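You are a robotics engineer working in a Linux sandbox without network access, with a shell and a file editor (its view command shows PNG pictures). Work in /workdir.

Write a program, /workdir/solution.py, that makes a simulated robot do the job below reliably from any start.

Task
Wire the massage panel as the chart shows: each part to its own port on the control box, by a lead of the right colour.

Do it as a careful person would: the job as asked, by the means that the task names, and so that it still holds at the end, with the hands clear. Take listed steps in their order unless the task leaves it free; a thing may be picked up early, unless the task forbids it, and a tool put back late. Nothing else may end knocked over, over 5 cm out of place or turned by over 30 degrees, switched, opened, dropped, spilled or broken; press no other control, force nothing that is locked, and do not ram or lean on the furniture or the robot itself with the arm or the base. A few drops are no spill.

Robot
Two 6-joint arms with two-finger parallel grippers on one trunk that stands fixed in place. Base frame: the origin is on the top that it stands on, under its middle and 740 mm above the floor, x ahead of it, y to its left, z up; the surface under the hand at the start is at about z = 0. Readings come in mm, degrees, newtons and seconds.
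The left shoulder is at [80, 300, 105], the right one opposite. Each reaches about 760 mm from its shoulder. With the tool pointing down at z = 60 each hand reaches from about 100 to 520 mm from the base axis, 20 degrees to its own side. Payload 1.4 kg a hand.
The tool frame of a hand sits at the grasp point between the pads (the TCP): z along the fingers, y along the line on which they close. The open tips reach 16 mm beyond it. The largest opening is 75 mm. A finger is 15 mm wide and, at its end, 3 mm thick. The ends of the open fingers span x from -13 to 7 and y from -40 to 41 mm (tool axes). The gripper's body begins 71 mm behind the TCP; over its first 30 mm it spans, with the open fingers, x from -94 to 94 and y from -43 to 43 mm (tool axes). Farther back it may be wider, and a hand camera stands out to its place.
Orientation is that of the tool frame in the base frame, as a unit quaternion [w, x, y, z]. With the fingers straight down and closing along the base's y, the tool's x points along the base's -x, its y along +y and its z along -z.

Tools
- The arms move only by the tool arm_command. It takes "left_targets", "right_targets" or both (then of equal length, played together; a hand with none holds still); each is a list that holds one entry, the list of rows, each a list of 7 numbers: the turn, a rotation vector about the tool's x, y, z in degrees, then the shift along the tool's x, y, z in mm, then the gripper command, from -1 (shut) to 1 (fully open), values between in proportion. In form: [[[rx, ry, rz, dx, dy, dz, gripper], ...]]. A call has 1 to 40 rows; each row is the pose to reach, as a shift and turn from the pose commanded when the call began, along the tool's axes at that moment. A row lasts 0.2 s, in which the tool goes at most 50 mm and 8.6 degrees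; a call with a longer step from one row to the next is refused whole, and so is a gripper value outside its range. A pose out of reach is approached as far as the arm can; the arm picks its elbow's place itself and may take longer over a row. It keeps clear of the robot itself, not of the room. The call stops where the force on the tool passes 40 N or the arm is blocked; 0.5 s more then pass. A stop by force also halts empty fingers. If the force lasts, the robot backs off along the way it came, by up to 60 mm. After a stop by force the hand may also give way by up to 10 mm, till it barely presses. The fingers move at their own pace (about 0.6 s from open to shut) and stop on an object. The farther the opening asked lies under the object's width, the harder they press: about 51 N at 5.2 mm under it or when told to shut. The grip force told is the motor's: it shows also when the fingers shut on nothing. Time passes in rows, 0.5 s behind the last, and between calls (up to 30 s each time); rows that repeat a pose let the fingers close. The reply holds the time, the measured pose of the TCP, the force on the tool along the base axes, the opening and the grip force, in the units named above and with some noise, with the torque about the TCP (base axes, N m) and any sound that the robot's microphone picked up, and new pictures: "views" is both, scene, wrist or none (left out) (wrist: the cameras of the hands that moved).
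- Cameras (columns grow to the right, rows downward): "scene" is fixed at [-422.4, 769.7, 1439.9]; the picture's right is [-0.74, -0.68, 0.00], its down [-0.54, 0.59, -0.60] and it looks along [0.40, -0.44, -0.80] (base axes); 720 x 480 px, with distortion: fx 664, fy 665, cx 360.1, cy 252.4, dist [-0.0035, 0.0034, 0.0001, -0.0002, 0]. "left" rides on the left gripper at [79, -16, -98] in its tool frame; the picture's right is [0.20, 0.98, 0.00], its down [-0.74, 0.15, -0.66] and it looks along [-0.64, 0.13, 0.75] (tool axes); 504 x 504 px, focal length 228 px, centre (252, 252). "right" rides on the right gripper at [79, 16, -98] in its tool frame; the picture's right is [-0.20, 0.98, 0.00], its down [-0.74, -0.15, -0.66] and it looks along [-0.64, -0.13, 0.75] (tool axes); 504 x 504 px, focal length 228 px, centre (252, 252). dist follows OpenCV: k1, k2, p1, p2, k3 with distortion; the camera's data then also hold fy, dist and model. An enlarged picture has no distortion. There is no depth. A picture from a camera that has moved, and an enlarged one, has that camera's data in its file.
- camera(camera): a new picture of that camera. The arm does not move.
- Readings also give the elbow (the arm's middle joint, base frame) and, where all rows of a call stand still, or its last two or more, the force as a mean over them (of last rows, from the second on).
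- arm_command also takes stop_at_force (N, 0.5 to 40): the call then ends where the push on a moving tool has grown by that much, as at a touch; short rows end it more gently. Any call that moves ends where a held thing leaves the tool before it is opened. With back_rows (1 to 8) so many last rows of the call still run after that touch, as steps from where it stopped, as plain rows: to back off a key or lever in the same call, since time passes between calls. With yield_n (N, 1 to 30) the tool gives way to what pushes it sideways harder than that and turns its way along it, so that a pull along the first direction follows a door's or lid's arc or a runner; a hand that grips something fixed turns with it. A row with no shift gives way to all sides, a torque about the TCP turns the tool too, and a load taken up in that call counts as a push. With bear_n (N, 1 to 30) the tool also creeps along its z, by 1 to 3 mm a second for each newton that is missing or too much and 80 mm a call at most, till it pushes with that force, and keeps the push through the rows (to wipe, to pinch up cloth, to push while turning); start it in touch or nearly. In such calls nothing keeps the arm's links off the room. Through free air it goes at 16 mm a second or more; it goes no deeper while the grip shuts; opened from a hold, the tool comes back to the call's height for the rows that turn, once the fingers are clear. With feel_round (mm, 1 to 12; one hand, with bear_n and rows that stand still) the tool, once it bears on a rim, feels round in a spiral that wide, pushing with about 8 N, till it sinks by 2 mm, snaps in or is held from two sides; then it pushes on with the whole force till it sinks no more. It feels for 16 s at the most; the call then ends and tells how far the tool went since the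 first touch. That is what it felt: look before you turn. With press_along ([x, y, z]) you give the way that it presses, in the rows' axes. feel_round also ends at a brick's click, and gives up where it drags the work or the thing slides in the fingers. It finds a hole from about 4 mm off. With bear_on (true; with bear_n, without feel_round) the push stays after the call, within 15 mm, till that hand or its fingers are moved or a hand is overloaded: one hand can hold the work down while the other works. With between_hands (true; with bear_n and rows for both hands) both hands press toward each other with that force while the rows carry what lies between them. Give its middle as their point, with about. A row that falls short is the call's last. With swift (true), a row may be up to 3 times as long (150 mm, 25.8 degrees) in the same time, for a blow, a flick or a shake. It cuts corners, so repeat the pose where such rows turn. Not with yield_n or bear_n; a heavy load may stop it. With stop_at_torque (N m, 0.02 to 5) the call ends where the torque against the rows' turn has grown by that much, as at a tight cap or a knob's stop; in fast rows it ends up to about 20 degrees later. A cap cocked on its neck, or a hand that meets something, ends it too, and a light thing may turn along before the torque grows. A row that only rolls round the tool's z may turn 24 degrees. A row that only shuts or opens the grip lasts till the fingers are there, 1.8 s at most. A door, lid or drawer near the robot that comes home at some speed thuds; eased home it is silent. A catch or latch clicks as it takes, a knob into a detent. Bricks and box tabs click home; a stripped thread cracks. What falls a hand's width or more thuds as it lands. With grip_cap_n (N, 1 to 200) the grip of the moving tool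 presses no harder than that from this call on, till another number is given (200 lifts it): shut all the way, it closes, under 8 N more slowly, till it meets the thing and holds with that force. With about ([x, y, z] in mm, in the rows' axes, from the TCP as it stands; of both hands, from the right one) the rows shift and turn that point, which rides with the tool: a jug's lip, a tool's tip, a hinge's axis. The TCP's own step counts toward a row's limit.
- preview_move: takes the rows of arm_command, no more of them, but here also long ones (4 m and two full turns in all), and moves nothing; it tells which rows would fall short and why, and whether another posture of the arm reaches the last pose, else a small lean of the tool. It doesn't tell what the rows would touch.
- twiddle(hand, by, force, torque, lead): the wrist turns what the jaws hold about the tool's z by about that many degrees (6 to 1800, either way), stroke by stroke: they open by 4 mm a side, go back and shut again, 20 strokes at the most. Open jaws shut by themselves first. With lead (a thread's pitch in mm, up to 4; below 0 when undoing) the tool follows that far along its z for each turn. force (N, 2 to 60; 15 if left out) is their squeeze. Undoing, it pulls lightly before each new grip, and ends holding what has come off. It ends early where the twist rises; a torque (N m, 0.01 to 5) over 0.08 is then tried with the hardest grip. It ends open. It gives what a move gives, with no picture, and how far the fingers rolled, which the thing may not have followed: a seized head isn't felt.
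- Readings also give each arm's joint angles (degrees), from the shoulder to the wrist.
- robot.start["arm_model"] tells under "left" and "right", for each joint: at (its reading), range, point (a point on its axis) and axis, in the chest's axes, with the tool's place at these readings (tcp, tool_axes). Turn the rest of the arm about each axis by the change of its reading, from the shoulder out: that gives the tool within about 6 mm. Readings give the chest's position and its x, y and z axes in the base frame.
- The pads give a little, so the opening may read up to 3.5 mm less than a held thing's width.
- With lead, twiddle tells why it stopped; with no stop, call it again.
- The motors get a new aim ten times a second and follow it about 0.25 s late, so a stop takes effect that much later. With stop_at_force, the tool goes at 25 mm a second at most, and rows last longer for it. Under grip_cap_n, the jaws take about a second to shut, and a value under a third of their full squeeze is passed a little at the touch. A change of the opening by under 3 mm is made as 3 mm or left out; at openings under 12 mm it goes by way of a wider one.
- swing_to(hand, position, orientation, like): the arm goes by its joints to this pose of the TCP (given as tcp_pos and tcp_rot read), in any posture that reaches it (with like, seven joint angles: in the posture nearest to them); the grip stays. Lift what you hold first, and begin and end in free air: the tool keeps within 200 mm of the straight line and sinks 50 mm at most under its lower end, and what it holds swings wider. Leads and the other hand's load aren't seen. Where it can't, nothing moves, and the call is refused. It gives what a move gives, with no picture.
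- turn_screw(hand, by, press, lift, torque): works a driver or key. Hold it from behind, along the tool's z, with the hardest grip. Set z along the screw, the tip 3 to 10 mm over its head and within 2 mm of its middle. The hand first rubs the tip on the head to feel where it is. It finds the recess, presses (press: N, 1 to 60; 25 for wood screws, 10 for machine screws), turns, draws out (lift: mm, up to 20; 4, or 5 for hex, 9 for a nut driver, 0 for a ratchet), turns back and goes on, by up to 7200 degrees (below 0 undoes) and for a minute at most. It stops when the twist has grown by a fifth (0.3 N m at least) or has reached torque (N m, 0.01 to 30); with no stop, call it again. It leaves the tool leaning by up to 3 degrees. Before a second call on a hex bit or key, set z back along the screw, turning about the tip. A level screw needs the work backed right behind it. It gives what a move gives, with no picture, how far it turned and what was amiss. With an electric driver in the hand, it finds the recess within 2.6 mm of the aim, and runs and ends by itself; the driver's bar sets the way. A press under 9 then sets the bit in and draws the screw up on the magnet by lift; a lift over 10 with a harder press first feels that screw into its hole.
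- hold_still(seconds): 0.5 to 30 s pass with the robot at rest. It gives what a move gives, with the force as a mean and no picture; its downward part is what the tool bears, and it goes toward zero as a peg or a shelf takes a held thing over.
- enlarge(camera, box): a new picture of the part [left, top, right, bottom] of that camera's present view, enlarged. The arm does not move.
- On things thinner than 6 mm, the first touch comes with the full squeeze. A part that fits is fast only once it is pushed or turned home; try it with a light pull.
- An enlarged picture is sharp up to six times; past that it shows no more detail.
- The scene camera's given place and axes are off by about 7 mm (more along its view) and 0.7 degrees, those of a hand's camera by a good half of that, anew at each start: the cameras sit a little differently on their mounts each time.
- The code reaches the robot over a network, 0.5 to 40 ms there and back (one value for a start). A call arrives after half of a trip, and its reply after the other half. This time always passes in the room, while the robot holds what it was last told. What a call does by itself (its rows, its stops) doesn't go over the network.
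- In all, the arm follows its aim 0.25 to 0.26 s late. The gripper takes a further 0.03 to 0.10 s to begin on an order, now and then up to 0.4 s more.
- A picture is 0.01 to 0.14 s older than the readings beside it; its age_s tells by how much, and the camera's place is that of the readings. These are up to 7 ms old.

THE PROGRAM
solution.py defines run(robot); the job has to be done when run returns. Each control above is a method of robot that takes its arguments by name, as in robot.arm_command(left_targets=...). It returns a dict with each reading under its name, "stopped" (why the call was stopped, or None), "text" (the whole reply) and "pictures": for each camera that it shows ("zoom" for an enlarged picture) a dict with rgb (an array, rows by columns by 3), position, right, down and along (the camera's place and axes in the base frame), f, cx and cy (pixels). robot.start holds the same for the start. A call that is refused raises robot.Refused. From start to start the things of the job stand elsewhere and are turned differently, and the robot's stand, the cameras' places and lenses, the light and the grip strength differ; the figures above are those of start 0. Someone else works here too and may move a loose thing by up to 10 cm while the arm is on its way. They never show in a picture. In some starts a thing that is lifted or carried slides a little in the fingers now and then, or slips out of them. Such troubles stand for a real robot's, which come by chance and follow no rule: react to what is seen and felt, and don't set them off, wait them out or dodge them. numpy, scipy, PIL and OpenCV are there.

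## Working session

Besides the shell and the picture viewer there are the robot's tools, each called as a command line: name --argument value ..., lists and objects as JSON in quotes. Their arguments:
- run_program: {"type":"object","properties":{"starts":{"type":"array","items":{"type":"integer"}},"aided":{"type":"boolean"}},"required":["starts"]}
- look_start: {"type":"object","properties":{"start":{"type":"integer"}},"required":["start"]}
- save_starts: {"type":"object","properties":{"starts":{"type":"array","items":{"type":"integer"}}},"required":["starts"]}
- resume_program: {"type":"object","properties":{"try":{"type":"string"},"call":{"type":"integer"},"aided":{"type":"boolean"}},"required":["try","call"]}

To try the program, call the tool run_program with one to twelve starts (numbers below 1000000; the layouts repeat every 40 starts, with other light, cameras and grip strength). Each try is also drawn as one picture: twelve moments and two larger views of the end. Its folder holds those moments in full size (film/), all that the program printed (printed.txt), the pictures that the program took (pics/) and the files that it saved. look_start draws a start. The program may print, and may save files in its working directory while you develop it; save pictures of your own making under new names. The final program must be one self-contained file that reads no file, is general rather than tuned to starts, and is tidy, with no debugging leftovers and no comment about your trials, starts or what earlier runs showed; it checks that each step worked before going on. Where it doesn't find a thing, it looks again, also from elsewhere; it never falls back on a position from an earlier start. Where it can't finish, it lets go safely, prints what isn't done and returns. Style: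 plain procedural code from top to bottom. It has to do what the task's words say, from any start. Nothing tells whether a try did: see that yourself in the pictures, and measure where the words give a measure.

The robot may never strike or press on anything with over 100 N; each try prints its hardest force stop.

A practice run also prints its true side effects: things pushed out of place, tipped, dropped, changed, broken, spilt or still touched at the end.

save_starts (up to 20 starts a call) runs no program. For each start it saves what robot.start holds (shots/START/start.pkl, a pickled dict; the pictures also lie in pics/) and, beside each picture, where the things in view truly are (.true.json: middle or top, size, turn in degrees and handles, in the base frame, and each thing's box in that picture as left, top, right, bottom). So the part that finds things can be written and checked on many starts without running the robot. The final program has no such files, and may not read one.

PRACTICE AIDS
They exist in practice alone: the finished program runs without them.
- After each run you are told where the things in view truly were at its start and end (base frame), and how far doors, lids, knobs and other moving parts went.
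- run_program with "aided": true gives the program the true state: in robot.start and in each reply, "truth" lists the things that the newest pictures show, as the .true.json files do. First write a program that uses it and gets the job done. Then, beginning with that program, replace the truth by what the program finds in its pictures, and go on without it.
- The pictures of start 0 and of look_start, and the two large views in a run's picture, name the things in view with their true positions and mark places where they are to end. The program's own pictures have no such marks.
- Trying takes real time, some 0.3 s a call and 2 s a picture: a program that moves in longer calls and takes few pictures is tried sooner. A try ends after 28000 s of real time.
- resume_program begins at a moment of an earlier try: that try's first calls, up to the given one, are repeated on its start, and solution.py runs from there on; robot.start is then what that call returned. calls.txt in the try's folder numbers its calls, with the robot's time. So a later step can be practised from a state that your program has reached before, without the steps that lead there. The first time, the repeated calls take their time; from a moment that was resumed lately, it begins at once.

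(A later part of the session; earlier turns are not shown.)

```bash
cd /workdir/src; wc -l p?.py; cat p4.py
```

```text
  372 p1.py
  313 p2.py
  298 p3.py
  686 p4.py
   13 pk.py
   10 pp.py
 1692 total
# ---------------------------------------------------------------- planning

def spare(job, arm, point, azimuth, tilt, room=8, margin=2):
    """True if the arm can stand there, and a little higher, with room around the hand."""
    T = hand_pose(point, azimuth, tilt)
    higher = hand_pose(point + 18 * UP, azimuth, tilt)
    return min(reach(arm, T), reach(arm, higher)) > margin and clearance(job, T) > room and clear_of_shoulder(arm, T)


def fingers_fit(T, gap):
    """True if the fingertips, opened to `gap`, come down on neither the panel nor its parts."""
    tips = apply(T, [(x, side * (gap / 2 + y), z) for side in (-1, 1)
                     for x, y, z in ((-8, 3, 16), (5, 3, 16), (-14, 6, 4), (7, 6, 4))])
    return (tips[:, 2] - ground(tips, 1.5)).min() > -4


def plan_pick(job, arm, plug, reverse=False, slack=0):
    """The handiest grip by which the arm can take a plug, best well behind its middle; or None.

    The camera stands on the side of the pin, or in `reverse` on that of the cord.
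    """
    liked, axis = 10 if reverse else max(-15, plug.pitch - 62), plug_axis(plug.azimuth, plug.pitch)
    options = sorted((2 * abs(swing) + abs(tilt - liked) + 2 * (OPEN_GAP - gap) + 12 * (7 - back),
                      plug.azimuth + 180 * reverse + swing, tilt, gap, back)
                     for swing, gap in [(swing, OPEN_GAP) for swing in (0, 10, -10, 20, -20)] + [(0, NARROW_GAP)]
                     for tilt in range(-25, 35, 5) for back in ((1,) if reverse else (7, 5, 3, 1))
                     if -68 < tilt - plug.pitch < 14 + slack)
    for cost, azimuth, tilt, gap, back in options:
        point = plug.centre - back * axis
        if (fingers_fit(hand_pose(point, azimuth, tilt), gap)
                and spare(job, arm, point + 2 * UP, azimuth, tilt, 8 - slack, 2 - slack / 2)):
            return SimpleNamespace(cost=cost, point=point, azimuth=azimuth, tilt=tilt, gap=gap, back=back)
    return None


def plan_drag(job, arm, plug):
    """The way over the free table by which the arm can drag a plug so that its lead follows; or None."""
    grip = plug.fit > .65 and plug.pitch < 15 and plan_pick(job, arm, plug, reverse=True)
    for swing in (0, 20, -20, 40, -40, 60, -60, 80, -80) if grip else ():
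        way = (60 + swing ** 2 / 80) * heading(plug.azimuth + swing)
        path = plug.centre + np.outer([.3, .65, 1], way)
        x, y, _ = apply(invert(job.room), path[-1])
        if (x < CHART_FOOT and abs(y) < 380 and not ground(path[-1], 25) and ground(path, 22).max() <= PANEL_TOP
                and min(clearance(job, eased_pose(arm, point, grip.azimuth, grip.tilt)) for point in path) > 10):
            return way
    return None


def view_blocked(job, arm, socket, azimuth):
    """True if a seated plug would stand between the camera and the socket."""
    sight = heading(azimuth + 8 * arm.side)[:2]
    others = [np.subtract(other, socket) for other in job.seated]
    return any(0 < other @ sight < 50 and abs(other @ [sight[1], -sight[0]]) < 11 for other in others)


def plan_insertion(job, arm, socket, liked, tilts=range(17, 42, 4)):
    """An azimuth close to `liked`, and a tilt, at which the arm can plug into a socket, or None."""
    def cost(azimuth, tilt):
        elbow = joints_for(arm, hand_pose(point, azimuth, tilt))[2]
        return (abs(azimuth - liked) + 3 * abs(tilt - tilts[0]) + 3 * max(62 - elbow, 0)
                + 45 * view_blocked(job, arm, socket, azimuth))

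    point = at_height(socket, SOCKET_TOP + 16)
    options = sorted((cost(azimuth, tilt), azimuth, tilt) for azimuth in liked + np.arange(-170, 180, 10)
                     for tilt in tilts)
    return next((SimpleNamespace(cost=cost, azimuth=azimuth, tilt=tilt) for cost, azimuth, tilt in options
                 if spare(job, arm, point, azimuth, tilt, 15)), None)


def plan_wall(job, arm, tilt, near, azimuth, anchor=None):
    """A place on a motor's side, and the way toward it, at which to stand a plug upright; or None.

    It should be close to `near`, take little turning from `azimuth`, and lie within the lead's
    reach of its seated end, if it has one.
    """
    options = []
    for motor in MOTORS:
        plugged = any(span(motor, socket) < 1 for socket in job.seated)
        for inward in range(0, 360, 15):
            point = motor - MOTOR_RADIUS * heading(inward)
            cost = span(point, near) + .5 * abs(twist(arm, point, inward) - twist(arm, point, azimuth)) + 150 * plugged
            if anchor is None:
                options.append((cost, point, inward))
            elif span(point, anchor) < 190:
                options.append((cost + .5 * abs(wrap(inward - azimuth_of(point[:2] - anchor))), point, inward))
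    return next(((point, inward) for _, point, inward in sorted(options, key=lambda option: option[0])
                 if spare(job, arm, point + 6 * heading(inward) + 12 * UP, inward, tilt)
                 and spare(job, arm, point - 28 * heading(inward) + 10 * UP, inward, max(tilt, 30))), None)


def plan_second_end(job, plug, anchor, socket):
    """Which arm brings the free end of a lead from `anchor` to the socket, and how; or None."""
    plans = []
    for arm in job.arms:
        grip = plan_pick(job, arm, plug)
        fitting = grip and plan_insertion(job, arm, socket, azimuth_of(np.subtract(socket, anchor)))
        wall = fitting and plan_wall(job, arm, fitting.tilt, socket, grip.azimuth, anchor)
        if wall:
            plans.append(SimpleNamespace(arm=arm, wall=wall, azimuth=fitting.azimuth, tilt=fitting.tilt,
                                         cost=.5 * fitting.cost + grip.cost + .3 * span(wall[0], socket)))
    return min(plans, key=lambda plan: plan.cost, default=None)


def crosses_lead(job, start, end):
    """True if the way between two places, seen from above, cuts a lead that is in at both ends."""
    def left_of(a, b, point):
        return wrap(azimuth_of(np.subtract(point, a)) - azimuth_of(np.subtract(b, a))) > 0

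    return any(left_of(start, end, a) != left_of(start, end, b) and left_of(a, b, start) != left_of(a, b, end)
               for _, a, b in WIRING.values() if a in job.seated and b in job.seated)


def plan_first_end(job, arm, lead):
    """To which side of the box the arm lays a lead out, and how it plugs it into its port; or None."""
    plans = []
    for side in (-1, 1):
        spot = at_height((-10, lead.port[1] + 215 * side), 15)
        free_end, askew = (SimpleNamespace(centre=spot + 10 * UP, azimuth=azimuth * side, pitch=40)
                           for azimuth in (90, 70))
        then = plan_second_end(job, free_end, lead.port, lead.socket)
        fitting = then and plan_insertion(job, arm, lead.port, -90 * side)
        if fitting:
            cost = (fitting.cost + then.cost + .3 * span(spot, lead.socket) + max(span(spot, base_of(arm)) - 640, 0)
                    + 150 * crosses_lead(job, spot[:2], lead.port) + 120 * (not plan_pick(job, then.arm, askew)))
            plans.append(SimpleNamespace(arm=arm, azimuth=fitting.azimuth, tilt=fitting.tilt, cost=cost, spot=spot))
    return min(plans, key=lambda plan: plan.cost, default=None)


# ---------------------------------------------------------------- looking for plugs

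def look_at(job, place, distance, azimuth=None, least_tilt=-20):
    """Bring the nearest arm's camera over a place, as steeply as it may; return that arm, or None."""
    arm = min(job.arms, key=lambda arm: span(base_of(arm), place))
    if azimuth is None:
        azimuth = azimuth_of(base_of(arm) - place)
    for swing in (0, 30, -30, 60, -60, 90, -90):
        for tilt in range(least_tilt, 45, 5):
            goal = viewing(arm, place, distance, azimuth + swing, tilt)
            T = hand_pose(*goal)
            if reach(arm, T) > 2 and clearance(job, T) > 15 and clear_of_shoulder(arm, T):
                take_turn(job, arm)
                if abs(reading(arm, "finger_gap") - OPEN_GAP) > 4:
                    set_gap(arm, OPEN_GAP)
                travel(arm, goal)
                return arm
    return None


def look_for(job, colour, place, radius, pitches, azimuth=None):
    """The loose plugs of a colour around a place, except those that have fooled the hand three times."""
    arm = look_at(job, place, 280, azimuth)
    if not arm:
        return []
    plugs = find_plugs(job, arm, take_picture(arm, place, 210 / radius), colour, place, radius, pitches)
    return [plug for plug in plugs if sum(span(plug.centre, missed) < 10 for missed in job.missed) < 3
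            and all(np.linalg.norm(np.cross(unit(plug.centre - plug.eye), at_height(socket, 52) - plug.eye)) > 18
                    for socket in job.seated)]


def find_loose_lead(job, lead, plans):
    """Search the table for a plug of the lead's colour, and for the plan of an arm that can take it.

    Returns them, or None, and the plugs that were seen but are out of reach.
    """
    best = min(plans, key=lambda plan: plan.cost)
    side = USUAL_SIDE.get(lead.colour) or (np.sign(best.spot[1]) if faces_panel(best.arm) else best.arm.side)
    rows = [(-170, 145), (-170, 290)] if lead.colour == "yellow" else [(-170, 290), (-170, 145)]
    rows += [(-50, 320), (80, 300), (-40, 130), (80, 120)]
    aside = 55 * heading(140 * lead.searches) * (lead.searches > 0)
    places = [apply(job.room, (x, y * way, 6)) + aside for x, y in rows for way in (side, -side)]
    seen = []
    for place in lead.lost_at[-1:] + places:
        plugs = [plug for plug in look_for(job, lead.colour, at_height(place, 6), 150, (0, 20))
                 if all(span(plug.centre, spot) > 90 for spot in job.abandoned)]
        options = [(plan.cost + grip.cost + .5 * abs(plug.centre[1]) - 100 * plug.fit, plug, plan)
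                   for plug in plugs for plan in plans for grip in [plan_pick(job, plan.arm, plug)] if grip]
        if options:
            return min(options, key=lambda option: option[0])[1:], seen
        seen += plugs
    return None, seen


def check_pitch(job, plug):
    """From above, a flat plug can pass for a steep one; a look from its side tells which it is."""
    azimuth = min(plug.azimuth + 90, plug.azimuth - 90, key=lambda azimuth: heading(azimuth)[0])
    arm = plug.pitch > 12 and look_at(job, plug.centre, 200, azimuth, 20)
    if not arm:
        return plug
    again = find_again(arm, take_picture(arm, plug.centre, 3), plug)
    note(' side',plug,again)
    return again if again.fit > .65 else plug


def find_free_end(job, lead, anchor):
    """Look for the plug at the other end of a seated one: where it was laid, then all around.

    Beside the panel, where other grey leads may lie, it has to point away from the seated end.
    """
    outward = azimuth_of(lead.spot[:2] - anchor)
    views = [(place, None) for place in lead.lost_at[-1:]]
    views += [(lead.spot, outward + swing) for swing in np.sign(wrap(180 - outward)) * np.array([50, 0, -40])]
    views += [(anchor + 130 * heading(outward + swing)[:2], None) for swing in (0, 50, -50, 110, -110, 180)]
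    for place, azimuth in views:
        plugs = look_for(job, lead.colour, at_height(place, 15), 100, (5, 25, 50), azimuth)
        for plug in sorted(plugs, key=lambda plug: span(plug.centre, place) - 200 * plug.fit):
            askew = abs(wrap(plug.azimuth - azimuth_of(plug.centre[:2] - anchor)))
            if (plug.fit > .68 and span(plug.centre, anchor) < 265
                    and (askew < 50 or ground(plug.centre, 22) or lead.colour != "grey")):
                return check_pitch(job, plug)
    return None


def look_at_panel(job, distance, azimuth=None):
    arm = look_at(job, SOCKET_TOP * UP, distance, azimuth)
    if not arm:
        raise RuntimeError("the panel is out of sight")
    return take_picture(arm)


def follow_panel(job):
    """If the panel has shifted since the first look, move the frame with it. Returns a picture of it."""
    for _ in range(3):
        picture = look_at_panel(job, 300, 180)
        (x, y, angle), fit = find_panel_shift(picture)
        seen = pose(turn(2, angle), (x, y, 0))
        if job.first_seen is None:
            job.first_seen = seen
        back = job.first_seen @ invert(seen)
        note('panel',-back[:2,3],-azimuth_of(back[:3,0]),fit)
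        if fit < .4 or np.linalg.norm(apply(back, MOTORS) - MOTORS, axis=1).max() < 2.5:
            break
        job.room = back @ job.room
        for arm in job.arms:
            arm.error[6:9] += apply(back, base_of(arm)) - base_of(arm)
            arm.error[0] += azimuth_of(back[:3, 0])
    return picture


def check_panel(job):
    """Follow the panel, and forget the seated plugs whose sockets show empty from two sides."""
    def showing_empty(sockets, picture):
        holes = find_holes(picture, (0, 0), (280, 360))
        return [socket for socket in sockets if any(span(socket, hole) < 7 for hole in holes)]

    suspects = showing_empty(job.seated, follow_panel(job))
    if suspects:
        note('suspects',suspects)
        for socket in showing_empty(suspects, look_at_panel(job, 350)):
            del job.seated[socket]


# ---------------------------------------------------------------- handling a plug

def approach(job, arm, sighted, reverse=False):
    """Look at a plug from close by and bring the open fingers just over it. Returns it with its grip."""
    take_turn(job, arm)
    job.missed.append(sighted.centre)
    plug, height = sighted, SAFE_HEIGHT
    grip = plan_pick(job, arm, plug, reverse)
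    for _ in range(3):
        travel(arm, (grip.point - 10 * heading(grip.azimuth) + 40 * UP, grip.azimuth, grip.tilt), height)
        before, plug, height = plug, find_again(arm, take_picture(arm, plug.centre, 2.5), sighted), 0
        grip = plan_pick(job, arm, plug, reverse) or plan_pick(job, arm, plug, reverse, slack=4)
        note('pick',plug,grip)
        if plug.fit < GOOD_FIT or not grip:
            raise RuntimeError("the plug can't be taken where it was seen")
        if span(before.centre, plug.centre) < 8 and abs(wrap(before.azimuth - plug.azimuth)) < 15:
            break
    if abs(reading(arm, "finger_gap") - grip.gap) > 3:
        set_gap(arm, grip.gap)
    glide(arm, (grip.point + 25 * UP, grip.azimuth, grip.tilt))
    settle(arm, hand_pose(grip.point + 13 * UP, grip.azimuth, grip.tilt))
    return plug, grip


def close_on(arm, plug, grip):
    """Lower the fingers around a plug, no farther than what lies under them lets them, and shut them."""
    azimuth, tilt = grip.azimuth, grip.tilt
    move(arm, hand_pose(grip.point - 2.5 * UP, azimuth, tilt), step=3, stop_at_force=26)
    note('  probe',stance(arm)[0]-grip.point,reading(arm,'wrist_force'))
    point = grip.point = at_height(grip.point, stance(arm)[0][2] + 1.2)
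    move(arm, hand_pose(point, azimuth, tilt))
    squeeze(arm)
    note('  gap',reading(arm,'finger_gap'),reading(arm,'finger_force'))
    for roll in (22, -22):
        if reading(arm, "finger_gap") > 13.5:
< truncated lines 294-350 >
...t_height(here, CROSSING_HEIGHT), goal[1], 15),
                 (at_height(landing, CROSSING_HEIGHT), goal[1], 15)]
    elif crossing:
        route += [(at_height((-200, 170 * np.sign(y)), CARRY_HEIGHT), goal[1], 15) for y in (here[1], above[1])]
    glide(arm, (here + 40 * UP, azimuth, 15), *route, (at_height(above, CARRY_HEIGHT), goal[1], 15), step=25)
    peek(arm,above)
    arc = [(at_height(goal[0] + share * (above - goal[0]), height), *goal[1:])
           for share, height in ((.95, 215), (.55, 200), (.25, 160), (.03, 112))]
    glide(arm, *arc, goal, step=16)
    peek(arm,above)


def swing_over(arm, goal, anchor):
    """Take a lead's free end to a stance, as high over the other leads as its length allows."""
    start, route = stance(arm), []
    for share in np.linspace(0, 1, 8):
        point, azimuth, tilt = between(arm, start, goal, share)
        dome = 50 + np.sqrt(max(205 ** 2 - span(point, anchor) ** 2, 0))
        height = min(dome, SAFE_HEIGHT, point[2] + 1.2 * span(start[0], goal[0]))
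        route.append((at_height(point, max(point[2], height)), azimuth, tilt))
    glide(arm, *route, goal, step=22)


def before_wall(arm, plan, height, shift=0):
    """The stance in which the held plug's pin points at the wall, `height` above its top."""
    point, azimuth = plan.wall
    tilt = max(plan.tilt, min(arm.held.angle - 60, 30))
    return stance_for(point + shift - 11 * heading(azimuth) + height * UP, azimuth, tilt, arm.held.tip)


def stand_upright(arm, plan):
    """Push the pin against a motor's side under a light grip, rising as the plug swings upright.

    `plan.beyond` keeps how much farther off than it looks that wall has turned out to be.
    """
    def sine(angle):
        return np.sin(np.radians(angle))

    def see_wall():
        motor = plan.wall[0] + MOTOR_RADIUS * inward
        return find_motor(take_picture(arm, motor, 2.6), motor) - (MOTOR_RADIUS + 2.5) * inward

    def lean_on_wall(lean, tilt, pushes=1):
        goal = (point + (plan.beyond - 1 - length * sine(lean)) * inward
                + max(length * sine(90 - lean) - 9 - .275 * lean, 12 if lean < 20 else -99) * UP)
        for _ in range(pushes):
            forget_aim(arm)
            move(arm, hand_pose(goal, azimuth, tilt), step=3)
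            note('  push',lean,plan.beyond,(stance(arm)[0]-goal)@inward,stance(arm)[0][2]-goal[2],reading(arm,'wrist_force'),reading(arm,'finger_force'))
            if (goal - stance(arm)[0]) @ inward < 1.2:
                break
        return stance(arm)[0]

    def learn(lean):
        plan.beyond += np.clip(.9 * ((pads - point) @ inward + 1 + length * sine(lean) - plan.beyond), -4, 5)

    measure_plug(arm)
    azimuth = plan.wall[1]
    inward, length = heading(azimuth), arm.held.ahead + nose(arm.held.colour) - 2
    glide(arm, before_wall(arm, plan, 15), step=15)
    point = see_wall()
    start = before_wall(arm, plan, -15, point - plan.wall[0])
    move(arm, hand_pose(start[0] + 30 * UP, *start[1:]))
    settle(arm, hand_pose(*start), 2)
    squeeze(arm, 3)
    for lean, tilt in zip((40, 27, 15), np.linspace(start[2], plan.tilt, 3)):
        if arm.held.angle - start[2] > lean - 8 or lean < 20:
            lean_on_wall(lean, tilt, 1 if lean < 20 else 2)
    point = see_wall()
    for lean in (6, 2, 2, 2):
        pads = lean_on_wall(lean, plan.tilt)
        seen = see_held_plug(arm, plan.tilt + lean, at_wall=True)
        if seen.fit < 1.65 or seen.angle < plan.tilt + 6 or plan.beyond > 10:
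            break
        learn(seen.angle - plan.tilt)
    squeeze(arm)
    move(arm, *(hand_pose(pads - 16 * inward + lift * UP, azimuth, plan.tilt) for lift in (0, 38)), step=10)
    arm.held = held_plug(arm.held.colour, plan.tilt + lean, arm.held.ahead)
    measure_plug(arm)
    learn(arm.held.angle - plan.tilt)


def push_home(arm, tilt):
    """Push along the plug, if need be rocking it about its tip, till it clicks; then ease off."""
    start, along = stance(arm)[0], held_axis(tilt).tolist()
    rocking = [[*(angle * axis), 0, 0, 0] for axis in (np.array([0, 1, 0]), held_axis(tilt + 90))
               for angle in (3, 6, 0, -6, -3, 0)]
    for force, rows in ((27, [[0] * 6] * 8), (30, rocking)):
        send_rows(arm, rows, bear_n=force, press_along=along, about=arm.held.tip.tolist())
        note('  feel',stance(arm)[0]-start,reading(arm,'wrist_force'),arm.clicked)
        if arm.clicked or start[2] - stance(arm)[0][2] > PINS[arm.held.colour][0] + 8:
            break
    send_rows(arm, [[0] * 6] * 3, bear_n=3, press_along=along)
    note('  eased',stance(arm)[0]-start,reading(arm,'wrist_force'))
    forget_aim(arm)
    return arm.clicked


def push_again(arm, floor, tilt):
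    """If the pin is well down in its hole, let the plug straighten, take it higher up and push once more."""
    seen = see_held_plug(arm, tilt, at_wall=True)
    note('  depth',floor-apply(tool_now(arm),seen.tip)[2],seen)
    if seen.fit < 1.65 or floor - apply(tool_now(arm), seen.tip)[2] < 6:
        return False
    set_gap(arm, NARROW_GAP)
    rise(arm, max(5 - seen.ahead, 1), 3)
    squeeze(arm)
    arm.held = held_plug(seen.colour, tilt, max(seen.ahead, 5))
    return holding(arm) and push_home(arm, tilt)


def insert(arm, socket, azimuth, tilt, nudge):
    """Set the pin down by the socket, hop it into the hole as the camera shows, and push it home."""
    def tip_at(point):
        return hand_pose(point, azimuth, tilt, arm.held.tip)

    aim, arm.clicked = socket - 7.5 * heading(azimuth) - 4.5 * UP, False
    settle(arm, tip_at(aim + 21 * UP), 1.5, 10)
    for hop in range(7):
        above = aim + (11 if hop else 16) * UP
        move(arm, tip_at(above - 5 * heading(azimuth + 30)), tip_at(above - 3 * UP), tip_at(aim), step=2.5)
        picture = take_picture(arm, socket, 3.6)
        tip = apply(picture.tool, arm.held.tip)
        if hop == 0:
            floor = tip[2]
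            aim[2] = floor - 4.5
        sunk = np.clip(floor - tip[2], 0, 2)
        pin = on_level(picture, project(picture, tip), SOCKET_TOP - .25 - sunk)
        miss = at_height(find_ring(picture, socket) + nudge - pin, 0)
        note('  hop',hop,'aim',aim-socket,'tip',tip-socket,'miss',miss[:2],reading(arm,'wrist_force'))
        if hop and (sunk > 1.8 or np.linalg.norm(miss) < .6 + .15 * hop):
            return push_home(arm, tilt) or push_again(arm, floor, tilt)
        if np.linalg.norm(miss) > 22:
            break
        move(arm, tip_at(aim + 11 * UP), step=4)
        aim += miss * (.8 if hop else 1)
    return False


def let_go(arm):
    """Open the fingers and draw them straight up along the lead."""
    set_gap(arm, 23)
    arm.held = None
    rise(arm, 40, 12)
    rise(arm, max(SAFE_HEIGHT - stance(arm)[0][2], 0), 20)


def plug_in(job, plan, socket, anchor=None):
    """Stand the held plug upright and seat it. A lead with no seated end is laid out on the way."""
    arm, place, plan.beyond, failures = plan.arm, at_height(socket, SOCKET_TOP), 0.0, 0
    for _ in range(8):
        tilts = arm.held.angle + np.array([2, 4, 0, 6])
        fitting = arm.held.angle < plan.tilt + 11 and plan_insertion(job, arm, socket, plan.azimuth, tilts)
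        note(' fitting',fitting)
        if not fitting:
            if arm.held.angle < plan.tilt + 4:
                break
            if anchor:
                swing_over(arm, before_wall(arm, plan, 38), anchor)
            else:
                travel(arm, before_wall(arm, plan, 38), LOW_HEIGHT, 22)
            stand_upright(arm, plan)
            continue
        above = place + 45 * UP - 7.5 * heading(fitting.azimuth)
        goal = stance_for(above, fitting.azimuth, fitting.tilt, arm.held.tip)
        if span(stance(arm)[0], place) < 25:
            travel(arm, goal, 0, 10)
        elif anchor:
            swing_over(arm, goal, anchor)
        else:
            carry(arm, goal, place + 1.15 * (plan.spot - place))
        measure_plug(arm)
        if abs(arm.held.angle + 2 - fitting.tilt) > 4:
            continue
        if insert(arm, place, fitting.azimuth, fitting.tilt, 1.5 * (failures > 1) * heading(120 * failures)):
            job.seated[socket] = SimpleNamespace(arm=arm, stance=stance(arm), held=arm.held)
            let_go(arm)
            peek(arm,place)
            return
        failures += 1
        rise(arm, place[2] + 70 - stance(arm)[0][2], 6)
        arm.held.fit = 0.0
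        measure_plug(arm)
    raise RuntimeError("the plug did not go in")


def lay_down(job, arm, lead):
    """Put the held plug flat on the table: out from its seated end, or where the lead was taken."""
    anchor = next((end for end in (lead.port, lead.socket) if end in job.seated), None)
    if anchor:
        place, azimuth = lead.spot, azimuth_of(lead.spot[:2] - anchor)
    else:
        place, azimuth = lead.home.get(arm.name, (apply(job.room, (-170, 240 * arm.side, 0)), 180))
    tilt = next((tilt for tilt in range(int(max(-15, arm.held.angle - 90)), 30, 3)
                 if spare(job, arm, at_height(place, 20), azimuth, tilt)), 15)
    lean, length = np.radians(arm.held.angle - tilt), np.linalg.norm(arm.held.tip - PAD)
    flat = at_height(place, ground(place, 30) + 9)
    goal = flat + length * ((1 - np.sin(lean)) * heading(azimuth) + max(np.cos(lean), 0) * UP), azimuth, tilt
    if anchor:
        swing_over(arm, goal, anchor)
    else:
        carry(arm, goal, place - 250 * heading(azimuth))
    lead.lost_at.append(place)
    if lean < np.radians(70):
        squeeze(arm, 3)
        glide(arm, ((goal[0] + flat) / 2, azimuth, tilt), (flat, azimuth, tilt), step=4)
    let_go(arm)


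def unplug(job, lead, socket):
    """Take a seated plug as it was let go, pull it out, and put the lead back on the table."""
    arm, (point, azimuth, tilt) = job.seated[socket].arm, job.seated[socket].stance
    take_turn(job, arm)
    set_gap(arm, NARROW_GAP + 3)
    travel(arm, (point + 35 * UP, azimuth, tilt), step=22)
    settle(arm, hand_pose(point + 3 * UP, azimuth, tilt))
    squeeze(arm)
    if not holding(arm):
        raise RuntimeError("the fingers missed the seated plug")
    arm.held = job.seated.pop(socket).held
    rise(arm, 45, 4)
    lay_down(job, arm, lead)


# ---------------------------------------------------------------- the job

def first_end(job, lead):
    """Plug a lead from the table into its port, with its other end laid out beside the box."""
    plans = [plan for plan in (plan_first_end(job, arm, lead) for arm in job.arms) if plan]
    note('plans',[(p.arm.name,p) for p in plans])
    if not plans:
        raise RuntimeError("the port is out of reach")
    found, out_of_reach = find_loose_lead(job, lead, plans)
    if not found:
        if draw_out(job, out_of_reach):
            return
        lead.searches += 1
        raise RuntimeError(f"no {lead.colour} lead is in reach")
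    plug, plan = found
    if not ground(plug.centre, 22):
        lead.home[plan.arm.name] = plug.centre, plug.azimuth
    pick(job, plan.arm, plug)
    plan.wall = plan_wall(job, plan.arm, plan.tilt, *stance(plan.arm)[:2])
    note('wall',plan.wall)
    if not plan.wall:
        raise RuntimeError("there is no place to stand the plug upright")
    lead.spot, lead.tries, lead.lost_at = plan.spot, 0, []
    plug_in(job, plan, lead.port)


def second_end(job, lead, anchor):
    """Plug in the free end of a lead whose other end is in the socket `anchor`.

    Where that end can't be had after a second look, or has given trouble five times, the lead
    comes out again, to be laid out anew.
    """
    socket = lead.socket if anchor == lead.port else lead.port
    lead.tries += 1
    plug = lead.tries <= 5 and find_free_end(job, lead, anchor)
    plan = plug and plan_second_end(job, plug, anchor, socket)
    note('free',plug,plan and plan.arm.name,plan)
    if FORCE(lead): plan=None; lead.tries=2
    if plan:
        pick(job, plan.arm, plug)
        plug_in(job, plan, socket, anchor)
    elif lead.tries == 1:
        lead.lost_at += [plug.centre] if plug else []
        raise RuntimeError("the free end can't be had")
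    else:
        unplug(job, lead, anchor)
    check_panel(job)


def recover(job, lead):
    """After a setback, put down what is held, bring the hand up empty, and look the panel over."""
    for attempt in range(3):
        arm = job.busy
        try:
            if attempt == 0 and arm.held and reading(arm, "finger_gap") > 1.5:
                squeeze(arm)
                lay_down(job, arm, lead)
            else:
                if arm.held or arm.grip < -.9:
                    lead.lost_at.append(stance(arm)[0])
                let_go(arm)
            return check_panel(job)
        except (RuntimeError, arm.robot.Refused) as trouble:
            print(f"{lead.name}: {trouble}.")
            note('TROUBLE',trouble)
    raise RuntimeError("the arm can't get clear")


def connect(job, lead):
    """Work on a lead till both its ends are seated, or the attempts are used up."""
    lead.searches = 0
    for _ in range(14):
        seated = [end for end in (lead.port, lead.socket) if end in job.seated]
        if len(seated) == 2 or lead.searches == 3:
            return
        checkpoint(job,lead.name,len(seated))
        try:
            if seated:
                second_end(job, lead, seated[0])
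            else:
                first_end(job, lead)
        except (RuntimeError, job.busy.robot.Refused) as trouble:
            print(f"{lead.name}: {trouble}.")
            note('TROUBLE',trouble)
            peek(job.busy,stance(job.busy)[0])
            recover(job, lead)


def unwired(job):
    return [lead for lead in job.leads if lead.port not in job.seated or lead.socket not in job.seated]


def wire(job):
    for _ in range(2):
        for lead in unwired(job):
            job.abandoned = [other.spot for other in unwired(job) if other is not lead and other.port in job.seated]
            connect(job, lead)
    park(job.busy)


def run(robot):
    arms = [new_arm(robot, name) for name in ("left", "right")]
    leads = [SimpleNamespace(name=name, colour=colour, port=port, socket=socket,
                             spot=None, home={}, lost_at=[], tries=0, searches=0)
             for name, (colour, port, socket) in WIRING.items()]
    job = SimpleNamespace(arms=arms, busy=arms[1], leads=leads, seated={}, missed=[], abandoned=[],
                          room=np.eye(4), first_seen=None)
    try:
        if not find_panel(job):
            raise RuntimeError("the panel was not found")
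        job.arms = [arm for arm in arms if calibrate(job, arm)]
        if not job.arms:
            raise RuntimeError("neither hand could be located against the panel")
        follow_panel(job)
        wire(job)
    except (RuntimeError, robot.Refused) as trouble:
        print(f"Stopped: {trouble}.")
        set_gap(job.busy, OPEN_GAP)
    left = [lead.name for lead in unwired(job)]
    print(f"Not wired: {', '.join(left)}." if left else "All seven parts are wired.")
```

View /workdir/pics/m.png

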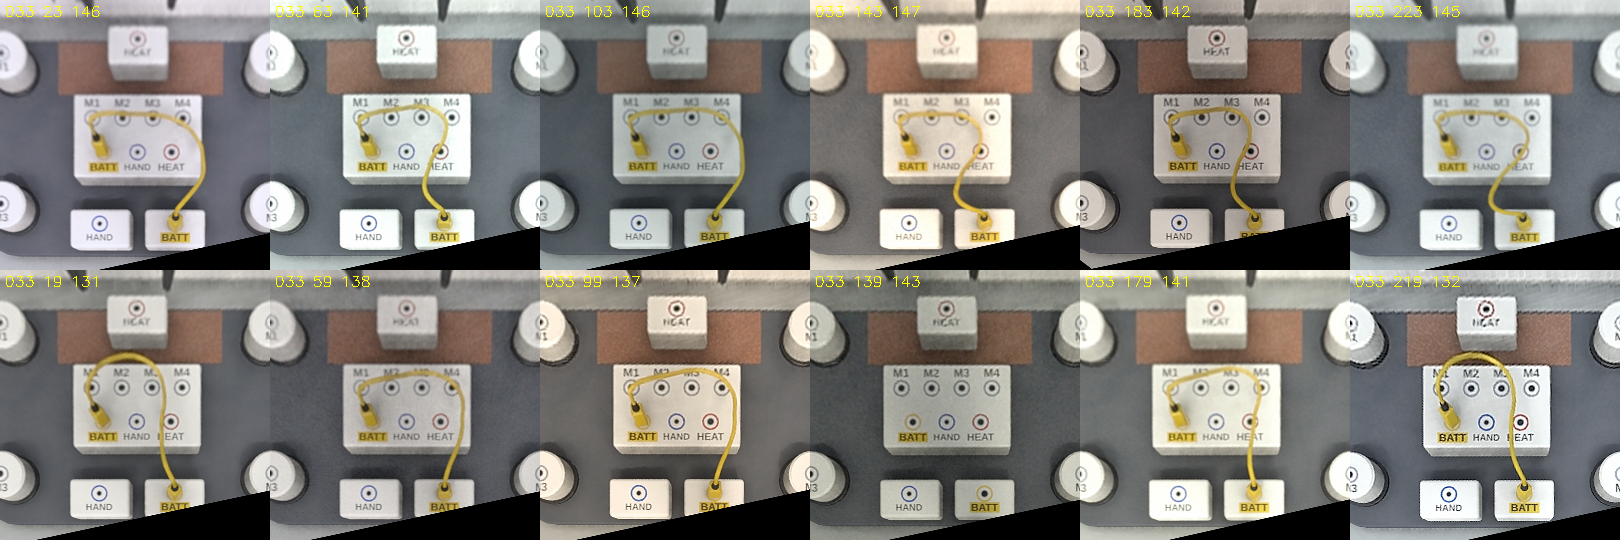

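```bash
cd /workdir/src; sed -n 292,352p p4.py; cat p1.py
```

```text
            note('  rolled gap',roll,reading(arm,'finger_gap'),reading(arm,'finger_force'))
    if not holding(arm):
        raise RuntimeError("the fingers missed the plug")


def pick(job, arm, sighted):
    """Take a plug by its body, once more if the fingers have only its rear, and lift it a little."""
    plug, grip = approach(job, arm, sighted)
    close_on(arm, plug, grip)
    arm.held = held_plug(plug.colour, 90 - plug.pitch + grip.tilt, grip.back)
    seen = see_held_plug(arm, arm.held.angle)
    if seen.fit > 1.6 and seen.ahead > 11:
        note('  REGRIP')
        arm.held = None
        set_gap(arm, NARROW_GAP + 3)
        grip.point = grip.point + (seen.ahead - 5) * plug_axis(grip.azimuth, 90 - seen.angle + grip.tilt)
        move(arm, hand_pose(at_height(grip.point, stance(arm)[0][2] + 3), grip.azimuth, grip.tilt), step=3)
        close_on(arm, plug, grip)
        arm.held = held_plug(plug.colour, seen.angle, 5)
    glide(arm, (grip.point + 40 * UP - 15 * heading(grip.azimuth), grip.azimuth, grip.tilt), step=15)
    measure_plug(arm)
    job.missed.pop()


def draw_out(job, plugs):
    """Drag a lead on by its far plug, if it is among these, as its near one lies too close to an arm."""
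    pairs = [(plug, arm) for plug in plugs for arm in job.arms]
    for plug, arm in sorted(pairs, key=lambda pair: -span(pair[0].centre, base_of(pair[1])) - 100 * pair[0].fit):
        way = plan_drag(job, arm, plug)
        if way is not None:
            note('DRAW OUT',plug,way)
            plug, grip = approach(job, arm, plug, reverse=True)
            close_on(arm, plug, grip)
            glide(arm, *((at_height(grip.point + share * way, height), grip.azimuth, grip.tilt)
                         for share, height in ((.1, grip.point[2] + 15), (1, 22), (1, 10))), step=8)
            let_go(arm)
            job.missed.pop()
            return True
    return False


def carry(arm, goal, landing):
    """Lift a whole lead, land its far end, and draw it out from there to `goal`.

    The lead goes round the panel's front where there is room, and else high over it.
    """
    here, azimuth, _ = stance(arm)
    above = landing + 65 * heading(goal[1])
    crossing = here[1] * above[1] < 0
    route = [(at_height((here[0], np.sign(here[1]) * max(abs(here[1]), 200)), CARRY_HEIGHT), azimuth, 15)]
    if abs(here[1]) < 100 or (crossing and faces_panel(arm)):
        route = [(at_height(here, CARRY_HEIGHT), azimuth, 15), (at_height(here, CROSSING_HEIGHT), goal[1], 15),
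                 (at_height(landing, CROSSING_HEIGHT), goal[1], 15)]
    elif crossing:
        route += [(at_height((-200, 170 * np.sign(y)), CARRY_HEIGHT), goal[1], 15) for y in (here[1], above[1])]
    glide(arm, (here + 40 * UP, azimuth, 15), *route, (at_height(above, CARRY_HEIGHT), goal[1], 15), step=25)
    peek(arm,above)
    arc = [(at_height(goal[0] + share * (above - goal[0]), height), *goal[1:])
           for share, height in ((.95, 215), (.55, 200), (.25, 160), (.03, 112))]
    glide(arm, *arc, goal, step=16)
    peek(arm,above)
"""Wire the massage panel: each part to its own port on the control box.

Lengths are in mm and angles in degrees. Once the panel has been found, places are given in
its frame: the origin on the table under its middle, x away from the robot, z up. The panel
stands loose; if it shifts, the frame goes with it, and `job.room` tells where the table then is.
"""
import re
from types import SimpleNamespace

import cv2
import numpy as np
from scipy.optimize import least_squares
from scipy.spatial.transform import Rotation

# The panel and its chart: lead colour, port on the box, socket on the part.
WIRING = {
    "BATT": ("yellow", (-25, 36), (-101, -40)),
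    "HAND": ("blue", (-25, 0), (-101, 40)),
    "M1": ("grey", (11, 48), (80, 145)),
    "M2": ("grey", (11, 16), (80, -145)),
    "M3": ("grey", (11, -16), (-80, 145)),
    "HEAT": ("red", (-25, -36), (95, 0)),
    "M4": ("grey", (11, -48), (-80, -145)),
}
# The side of the panel (left 1, right -1) on which the search for a lead begins.
USUAL_SIDE = {"red": 1, "blue": -1}
PANEL_TOP, SOCKET_TOP, MOTOR_RADIUS = 10.0, 36.0, 23.0
SOCKETS = np.array([(*xy, SOCKET_TOP) for _, *ends in WIRING.values() for xy in ends])
MOTORS = [np.array([x, y, SOCKET_TOP]) for x in (-80, 80) for y in (-145, 145)]
# Rounded blocks as seen from above: middle, half length and width without the rounding, radius, top.
BLOCKS = [((-6, 0), (86, 143), 40, PANEL_TOP), ((-8, 0), (44, 66), 0, SOCKET_TOP),
          *((middle, (20, 30), 0, SOCKET_TOP) for middle in ((89, 0), (-105, 40), (-105, -40))),
          *((motor[:2], (0, 0), MOTOR_RADIUS, SOCKET_TOP) for motor in MOTORS)]
CHART_FOOT, CHART_HALF_WIDTH = 150.0, 225.0

# The arms: link lengths, joint ranges, and the hand's shape in tool axes.
UPPER_ARM, FOREARM, ELBOW_BEND, WRIST_LINK = 264.0, 252.3, 13.77, 74.0
WRIST_TO_TCP = np.array([44.0, 0.0, 166.4])
# The elbow is kept well bent, as a stretched arm tells forces badly.
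JOINT_LOW = np.array([-145, -88, 39, -88, -88, -118])
JOINT_HIGH = np.array([145, 118, 175, 88, 88, 118])
PAD = np.array([-2.5, 0.0, 10.5])
HAND_SHAPE = np.array([(x, side * y, z) for side in (-1, 1) for x, y, z in (
    (7, 20, -10), (-26, 20, -4), (-45, 25, -25), (-70, 30, -38), (-97, 35, -48), (7, 35, -50),
    (-94, 43, -71), (-30, 43, -71), (30, 43, -71), (86, 28, -97), (99, 28, -113),
    (86, 0, -97), (-97, 0, -60), (-85, 35, -190), (10, 35, -190))])
# Likely size of an arm's errors: joint zeros, place of its base, turn and shift of its camera.
ERROR_SPREAD = np.array([2, .4, .6, 3, 3, 3, 15, 15, 6, .4, .4, .4, 4, 4, 4])
# Heights of the pads: over the seated plugs, over the wired leads, with a whole lead hanging,
# and with that lead over the wired ones.
LOW_HEIGHT, SAFE_HEIGHT, CARRY_HEIGHT, CROSSING_HEIGHT = 108.0, 210.0, 300.0, 400.0
OPEN_GAP, NARROW_GAP = 28.0, 19.0
UP = np.array([0.0, 0.0, 1.0])


# ---------------------------------------------------------------- geometry

def unit(v):
    return np.asarray(v, float) / np.linalg.norm(v)


def wrap(angle):
    return (angle + 180) % 360 - 180


def heading(azimuth):
    return np.array([np.cos(np.radians(azimuth)), np.sin(np.radians(azimuth)), 0.0])


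def azimuth_of(v):
    return np.degrees(np.arctan2(v[1], v[0]))


def span(a, b):
    """Distance between two places as seen from above."""
    return np.hypot(a[0] - b[0], a[1] - b[1])


def at_height(point, z):
    return np.array([point[0], point[1], z], float)


def turn(axis, angle):
    """Rotation about the x (0), y (1) or z (2) axis."""
    i, j = (axis + 1) % 3, (axis + 2) % 3
    R = np.eye(3)
    R[i, i] = R[j, j] = np.cos(np.radians(angle))
    R[j, i] = np.sin(np.radians(angle))
    R[i, j] = -R[j, i]
    return R


def from_rotvec(v):
    return cv2.Rodrigues(np.radians(np.asarray(v, float)))[0]


def to_rotvec(R):
    return Rotation.from_matrix(R).as_rotvec(degrees=True)


def pose(R, p):
    T = np.eye(4)
    T[:3, :3], T[:3, 3] = R, p
    return T


def invert(T):
    return pose(T[:3, :3].T, -T[:3, :3].T @ T[:3, 3])


def apply(T, points):
    return np.asarray(points, float) @ T[:3, :3].T + T[:3, 3]


def hand_pose(point, azimuth, tilt, held=PAD):
    """Tool pose that has the tool's point `held` at `point`.

    The fingers point down, the camera stands toward `azimuth`, and `tilt` lowers the camera.
    """
    R = turn(2, azimuth) @ turn(1, tilt) @ turn(0, 180)
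    return pose(R, np.asarray(point, float) - R @ held)


def ground(points, border=0.0):
    """Height of the panel and its parts under the points, each part widened by `border`."""
    height = np.zeros(points.shape[:-1])
    for middle, half, radius, top in BLOCKS:
        outside = np.linalg.norm((abs(points[..., :2] - middle) - half).clip(0), axis=-1)
        height = np.where(outside <= radius + border, top, height)
    return height


def to_chart(job, points):
    """How far the points lie before or beside the chart, which leans back from its foot."""
    x, y, z = apply(invert(job.room), points).T
    return np.maximum(CHART_FOOT + .15 * z - x, abs(y) - CHART_HALF_WIDTH)


def clearance(job, T):
    """Room between the hand, fingertips apart, and the panel, the seated plugs and the chart."""
    points = apply(T, HAND_SHAPE)
    height = ground(points, 6)
    for socket in job.seated:
        over_plug = np.linalg.norm(points[:, :2] - socket, axis=1) < 18
        height[over_plug & (HAND_SHAPE[:, 2] < -20)] = SOCKET_TOP + 28
    return min((points[:, 2] - height).min(), to_chart(job, points).min())


# ---------------------------------------------------------------- kinematics

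def forward(q, side):
    swivel = turn(2, q[0])
    last = swivel @ turn(1, q[1] + q[2] + q[3])
    wrist = ([60, 300 * side, 105] + 20 * swivel[:, 0]
             + UPPER_ARM * swivel @ turn(1, q[1])[:, 2]
             + FOREARM * swivel @ turn(1, q[1] + q[2] - ELBOW_BEND)[:, 2]
             + WRIST_LINK * last[:, 2])
    R = last @ turn(0, -q[4]) @ turn(2, q[5])
    return pose(R, wrist + R @ WRIST_TO_TCP)


def inverse(T, side):
    """Joint angles for a tool pose; out of reach, the elbow comes out beyond its range."""
    wrist = T[:3, 3] - T[:3, :3] @ WRIST_TO_TCP - [60, 300 * side, 105]
    swivel = azimuth_of(wrist)
    R = turn(2, -swivel) @ T[:3, :3]
    pitch = np.degrees(np.arctan2(R[0, 2], R[2, 2])) % 360
    yaw = np.degrees(np.arcsin(np.clip(R[1, 2], -1, 1)))
    roll = azimuth_of((turn(0, yaw) @ turn(1, -pitch) @ R)[:, 0])
    out = np.hypot(*wrist[:2]) - 20 - WRIST_LINK * np.sin(np.radians(pitch))
    up = wrist[2] - WRIST_LINK * np.cos(np.radians(pitch))
    cosine = (out ** 2 + up ** 2 - UPPER_ARM ** 2 - FOREARM ** 2) / (2 * UPPER_ARM * FOREARM)
    bend = np.arccos(np.clip(cosine, -1, 1))
    shoulder = np.degrees(np.arctan2(out, up) - np.arctan2(
        FOREARM * np.sin(bend), UPPER_ARM + FOREARM * np.cos(bend)))
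    elbow = np.degrees(bend) + ELBOW_BEND
    return np.array([swivel, shoulder, elbow, pitch - shoulder - elbow, yaw, roll])


def read_joints(reply, name, side):
    a = reply[name + "_joint angles"]
    return np.array([-side * a[0], a[1], a[3], a[4], side * (a[5] - 90), -side * a[6]])


def true_pose(arm, joints, error):
    """Where the tool really is at these joint readings."""
    T = forward(joints + error[:6], arm.side)
    T[:3, 3] += error[6:9]
    return T


def joints_for(arm, T):
    """The joint readings at which the tool really is at T."""
    return inverse(pose(T[:3, :3], T[:3, 3] - arm.error[6:9]), arm.side) - arm.error[:6]


def reach(arm, T):
    """How many degrees the tightest joint has to spare at T."""
    q = joints_for(arm, T)
    return min((q - JOINT_LOW).min(), (JOINT_HIGH - q).min())


def within_range(q):
    """The nearest joint angles that the arm may take; where it can't stretch so far, the hand keeps its turn."""
    bend = max(JOINT_LOW[2] - q[2], 0)
    return (q + bend * np.array([0, -.5, 1, -.5, 0, 0])).clip(JOINT_LOW, JOINT_HIGH)


def clear_of_shoulder(arm, T):
    """True if neither the camera nor the gripper comes too near the arm's own shoulder."""
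    q = joints_for(arm, T)
    camera, pads = apply(forward(q, arm.side), [(87, -21 * arm.side, -80), PAD]) - [60, 300 * arm.side, 105]
    return np.linalg.norm(camera) > 82 + .5 * max(-camera[2], 0) and np.hypot(*pads[:2]) > 123 + .33 * abs(q[5])


def base_of(arm):
    return np.array([60, 300 * arm.side, 0]) + arm.error[6:9]


def faces_panel(arm):
    """True if the arm stands right in front of the panel, with no room to pass between them."""
    return abs(base_of(arm)[1]) < 200


def tool_now(arm):
    return true_pose(arm, read_joints(arm.reply, arm.name, arm.side), arm.error)


def eased_pose(arm, point, azimuth, tilt):
    """Like hand_pose, but leaned outward and turned back as far as the wrist needs."""
    outward = unit((point - base_of(arm)) * [1, 1, 0])
    lean = 0.0
    for _ in range(60):
        R = from_rotvec(lean * np.cross(outward, UP)) @ hand_pose(point, azimuth, tilt)[:3, :3]
        T = pose(R, point - R @ PAD)
        q = joints_for(arm, T)
        if q[3] > JOINT_HIGH[3] - 1 or q[2] < JOINT_LOW[2] + 3:
            lean += 1.5
        elif abs(q[5]) > JOINT_HIGH[5] - 1:
            azimuth -= 1.5 * np.sign(wrap(azimuth - azimuth_of(-outward)))
        else:
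            break
    return T


# ---------------------------------------------------------------- moving

def new_arm(robot, name):
    side = 1 if name == "left" else -1
    tool = forward(read_joints(robot.start, name, side), side)
    lens = robot.start["pictures"][name]
    return SimpleNamespace(robot=robot, name=name, side=side, reply=robot.start, aim=tool, grip=1.0,
                           lens=lens, mount=invert(tool) @ camera_pose(lens), error=np.zeros(15),
                           usual=np.zeros(15), views=[], fingertips=[], table=None, held=None,
                           clicked=False)


def reading(arm, what):
    return arm.reply[arm.name + "_" + what]


def forget_aim(arm):
    """Go on from where the tool has got to, instead of from where it was sent."""
    arm.aim = forward(read_joints(arm.reply, arm.name, arm.side), arm.side)


def send_rows(arm, rows, **options):
    rows = [[float(v) for v in row] + [arm.grip] for row in rows]
    arm.reply = arm.robot.arm_command(**{arm.name + "_targets": [rows]}, **options)
    arm.clicked |= bool(re.search(r"heard:.*snap", arm.reply["text"]))


def move(arm, *poses, step=30.0, **options):
    """Take the tool through the poses, by at most `step` a row, or as near to each as it gets."""
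    start, path = arm.aim, []
    for index, T in enumerate(poses):
        goal = forward(within_range(joints_for(arm, T)), arm.side)
        change = invert(start) @ goal
        spin, shift = to_rotvec(change[:3, :3]), change[:3, 3]
        count = int(max(np.linalg.norm(shift) / step, np.linalg.norm(spin) / 8)) + 1
        path += [(index, start @ pose(from_rotvec(spin * k / count), shift * k / count))
                 for k in range(1, count + 1)]
        start = goal
    for first in range(0, len(path), 20):
        changes = [invert(arm.aim) @ T for _, T in path[first:first + 20]]
        send_rows(arm, [[*to_rotvec(D[:3, :3]), *D[:3, 3]] for D in changes], **options)
        arm.aim = arm.aim @ changes[-1]
        if arm.reply["stopped"]:
            forget_aim(arm)
            raise RuntimeError(arm.reply["stopped"])
        short_row = re.search(r"out of reach\D*(\d+)", arm.reply["text"])
        if short_row:
            forget_aim(arm)
            missed = path[first + int(short_row[1]) - 1][0]
            return move(arm, *poses[missed + 1:], step=step, **options)


def settle(arm, T, tolerance=1.0, step=15.0):
    """Bring the tool to T where little holds it back, making up for the give of the joints."""
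    for _ in range(3):
        forget_aim(arm)
        move(arm, T, step=step)
        if np.linalg.norm(tool_now(arm)[:3, 3] - T[:3, 3]) < tolerance:
            break


def set_gap(arm, gap):
    arm.grip = 2 * gap / 75 - 1
    send_rows(arm, [[0] * 6] * 2, grip_cap_n=200)


def squeeze(arm, force=200):
    arm.grip = -1.0
    send_rows(arm, [[0] * 6] * 3, grip_cap_n=force)


def stance(arm):
    """Where the pads are now, with the hand's azimuth and tilt."""
    T = tool_now(arm)
    azimuth = azimuth_of(np.cross(UP, T[:3, 1]))
    return apply(T, PAD), azimuth, -np.degrees(np.arcsin(T[2, 0]))


def twist(arm, point, azimuth):
    """How far the hand is turned from the middle of the wrist's range."""
    return wrap(azimuth - azimuth_of(base_of(arm) - point))


def between(arm, start, goal, share):
    """A stance on the way from one to another, turning the way that the wrist allows."""
    point = start[0] + share * (goal[0] - start[0])
    turned = (1 - share) * twist(arm, *start[:2]) + share * twist(arm, *goal[:2])
    return point, azimuth_of(base_of(arm) - point) + turned, start[2] + share * (goal[2] - start[2])


def glide(arm, *stances, step=35.0):
    """Move through (point, azimuth, tilt) stances in straight lines."""
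    forget_aim(arm)
    here, poses = stance(arm), []
    for goal in stances:
        turned = max(abs(twist(arm, *goal[:2]) - twist(arm, *here[:2])), abs(goal[2] - here[2]))
        count = int(max(np.linalg.norm(goal[0] - here[0]) / (.9 * step), turned / 6)) + 1
        poses += [eased_pose(arm, *between(arm, here, goal, k / count)) for k in range(1, count + 1)]
        here = goal
    move(arm, *poses, step=step)


def rise(arm, height, step):
    point, azimuth, tilt = stance(arm)
    glide(arm, (point + height * UP, azimuth, tilt), step=step)


def travel(arm, goal, height=SAFE_HEIGHT, step=35.0):
    """Go up, across and down to a stance."""
    glide(arm, *[(at_height(point, max(point[2], height)), azimuth, tilt)
                 for point, azimuth, tilt in (stance(arm), goal)], goal, step=step)


def park(arm):
    outward = 30 * arm.side + arm.error[0]
    point = base_of(arm) + 270 * heading(outward) + 230 * UP
    if np.linalg.norm(stance(arm)[0] - point) > 30:
        travel(arm, (point, 180 + outward, 15))


def take_turn(job, arm):
    """Get the other arm out of the way."""
    if job.busy is not arm:
        park(job.busy)
        job.busy = arm
```

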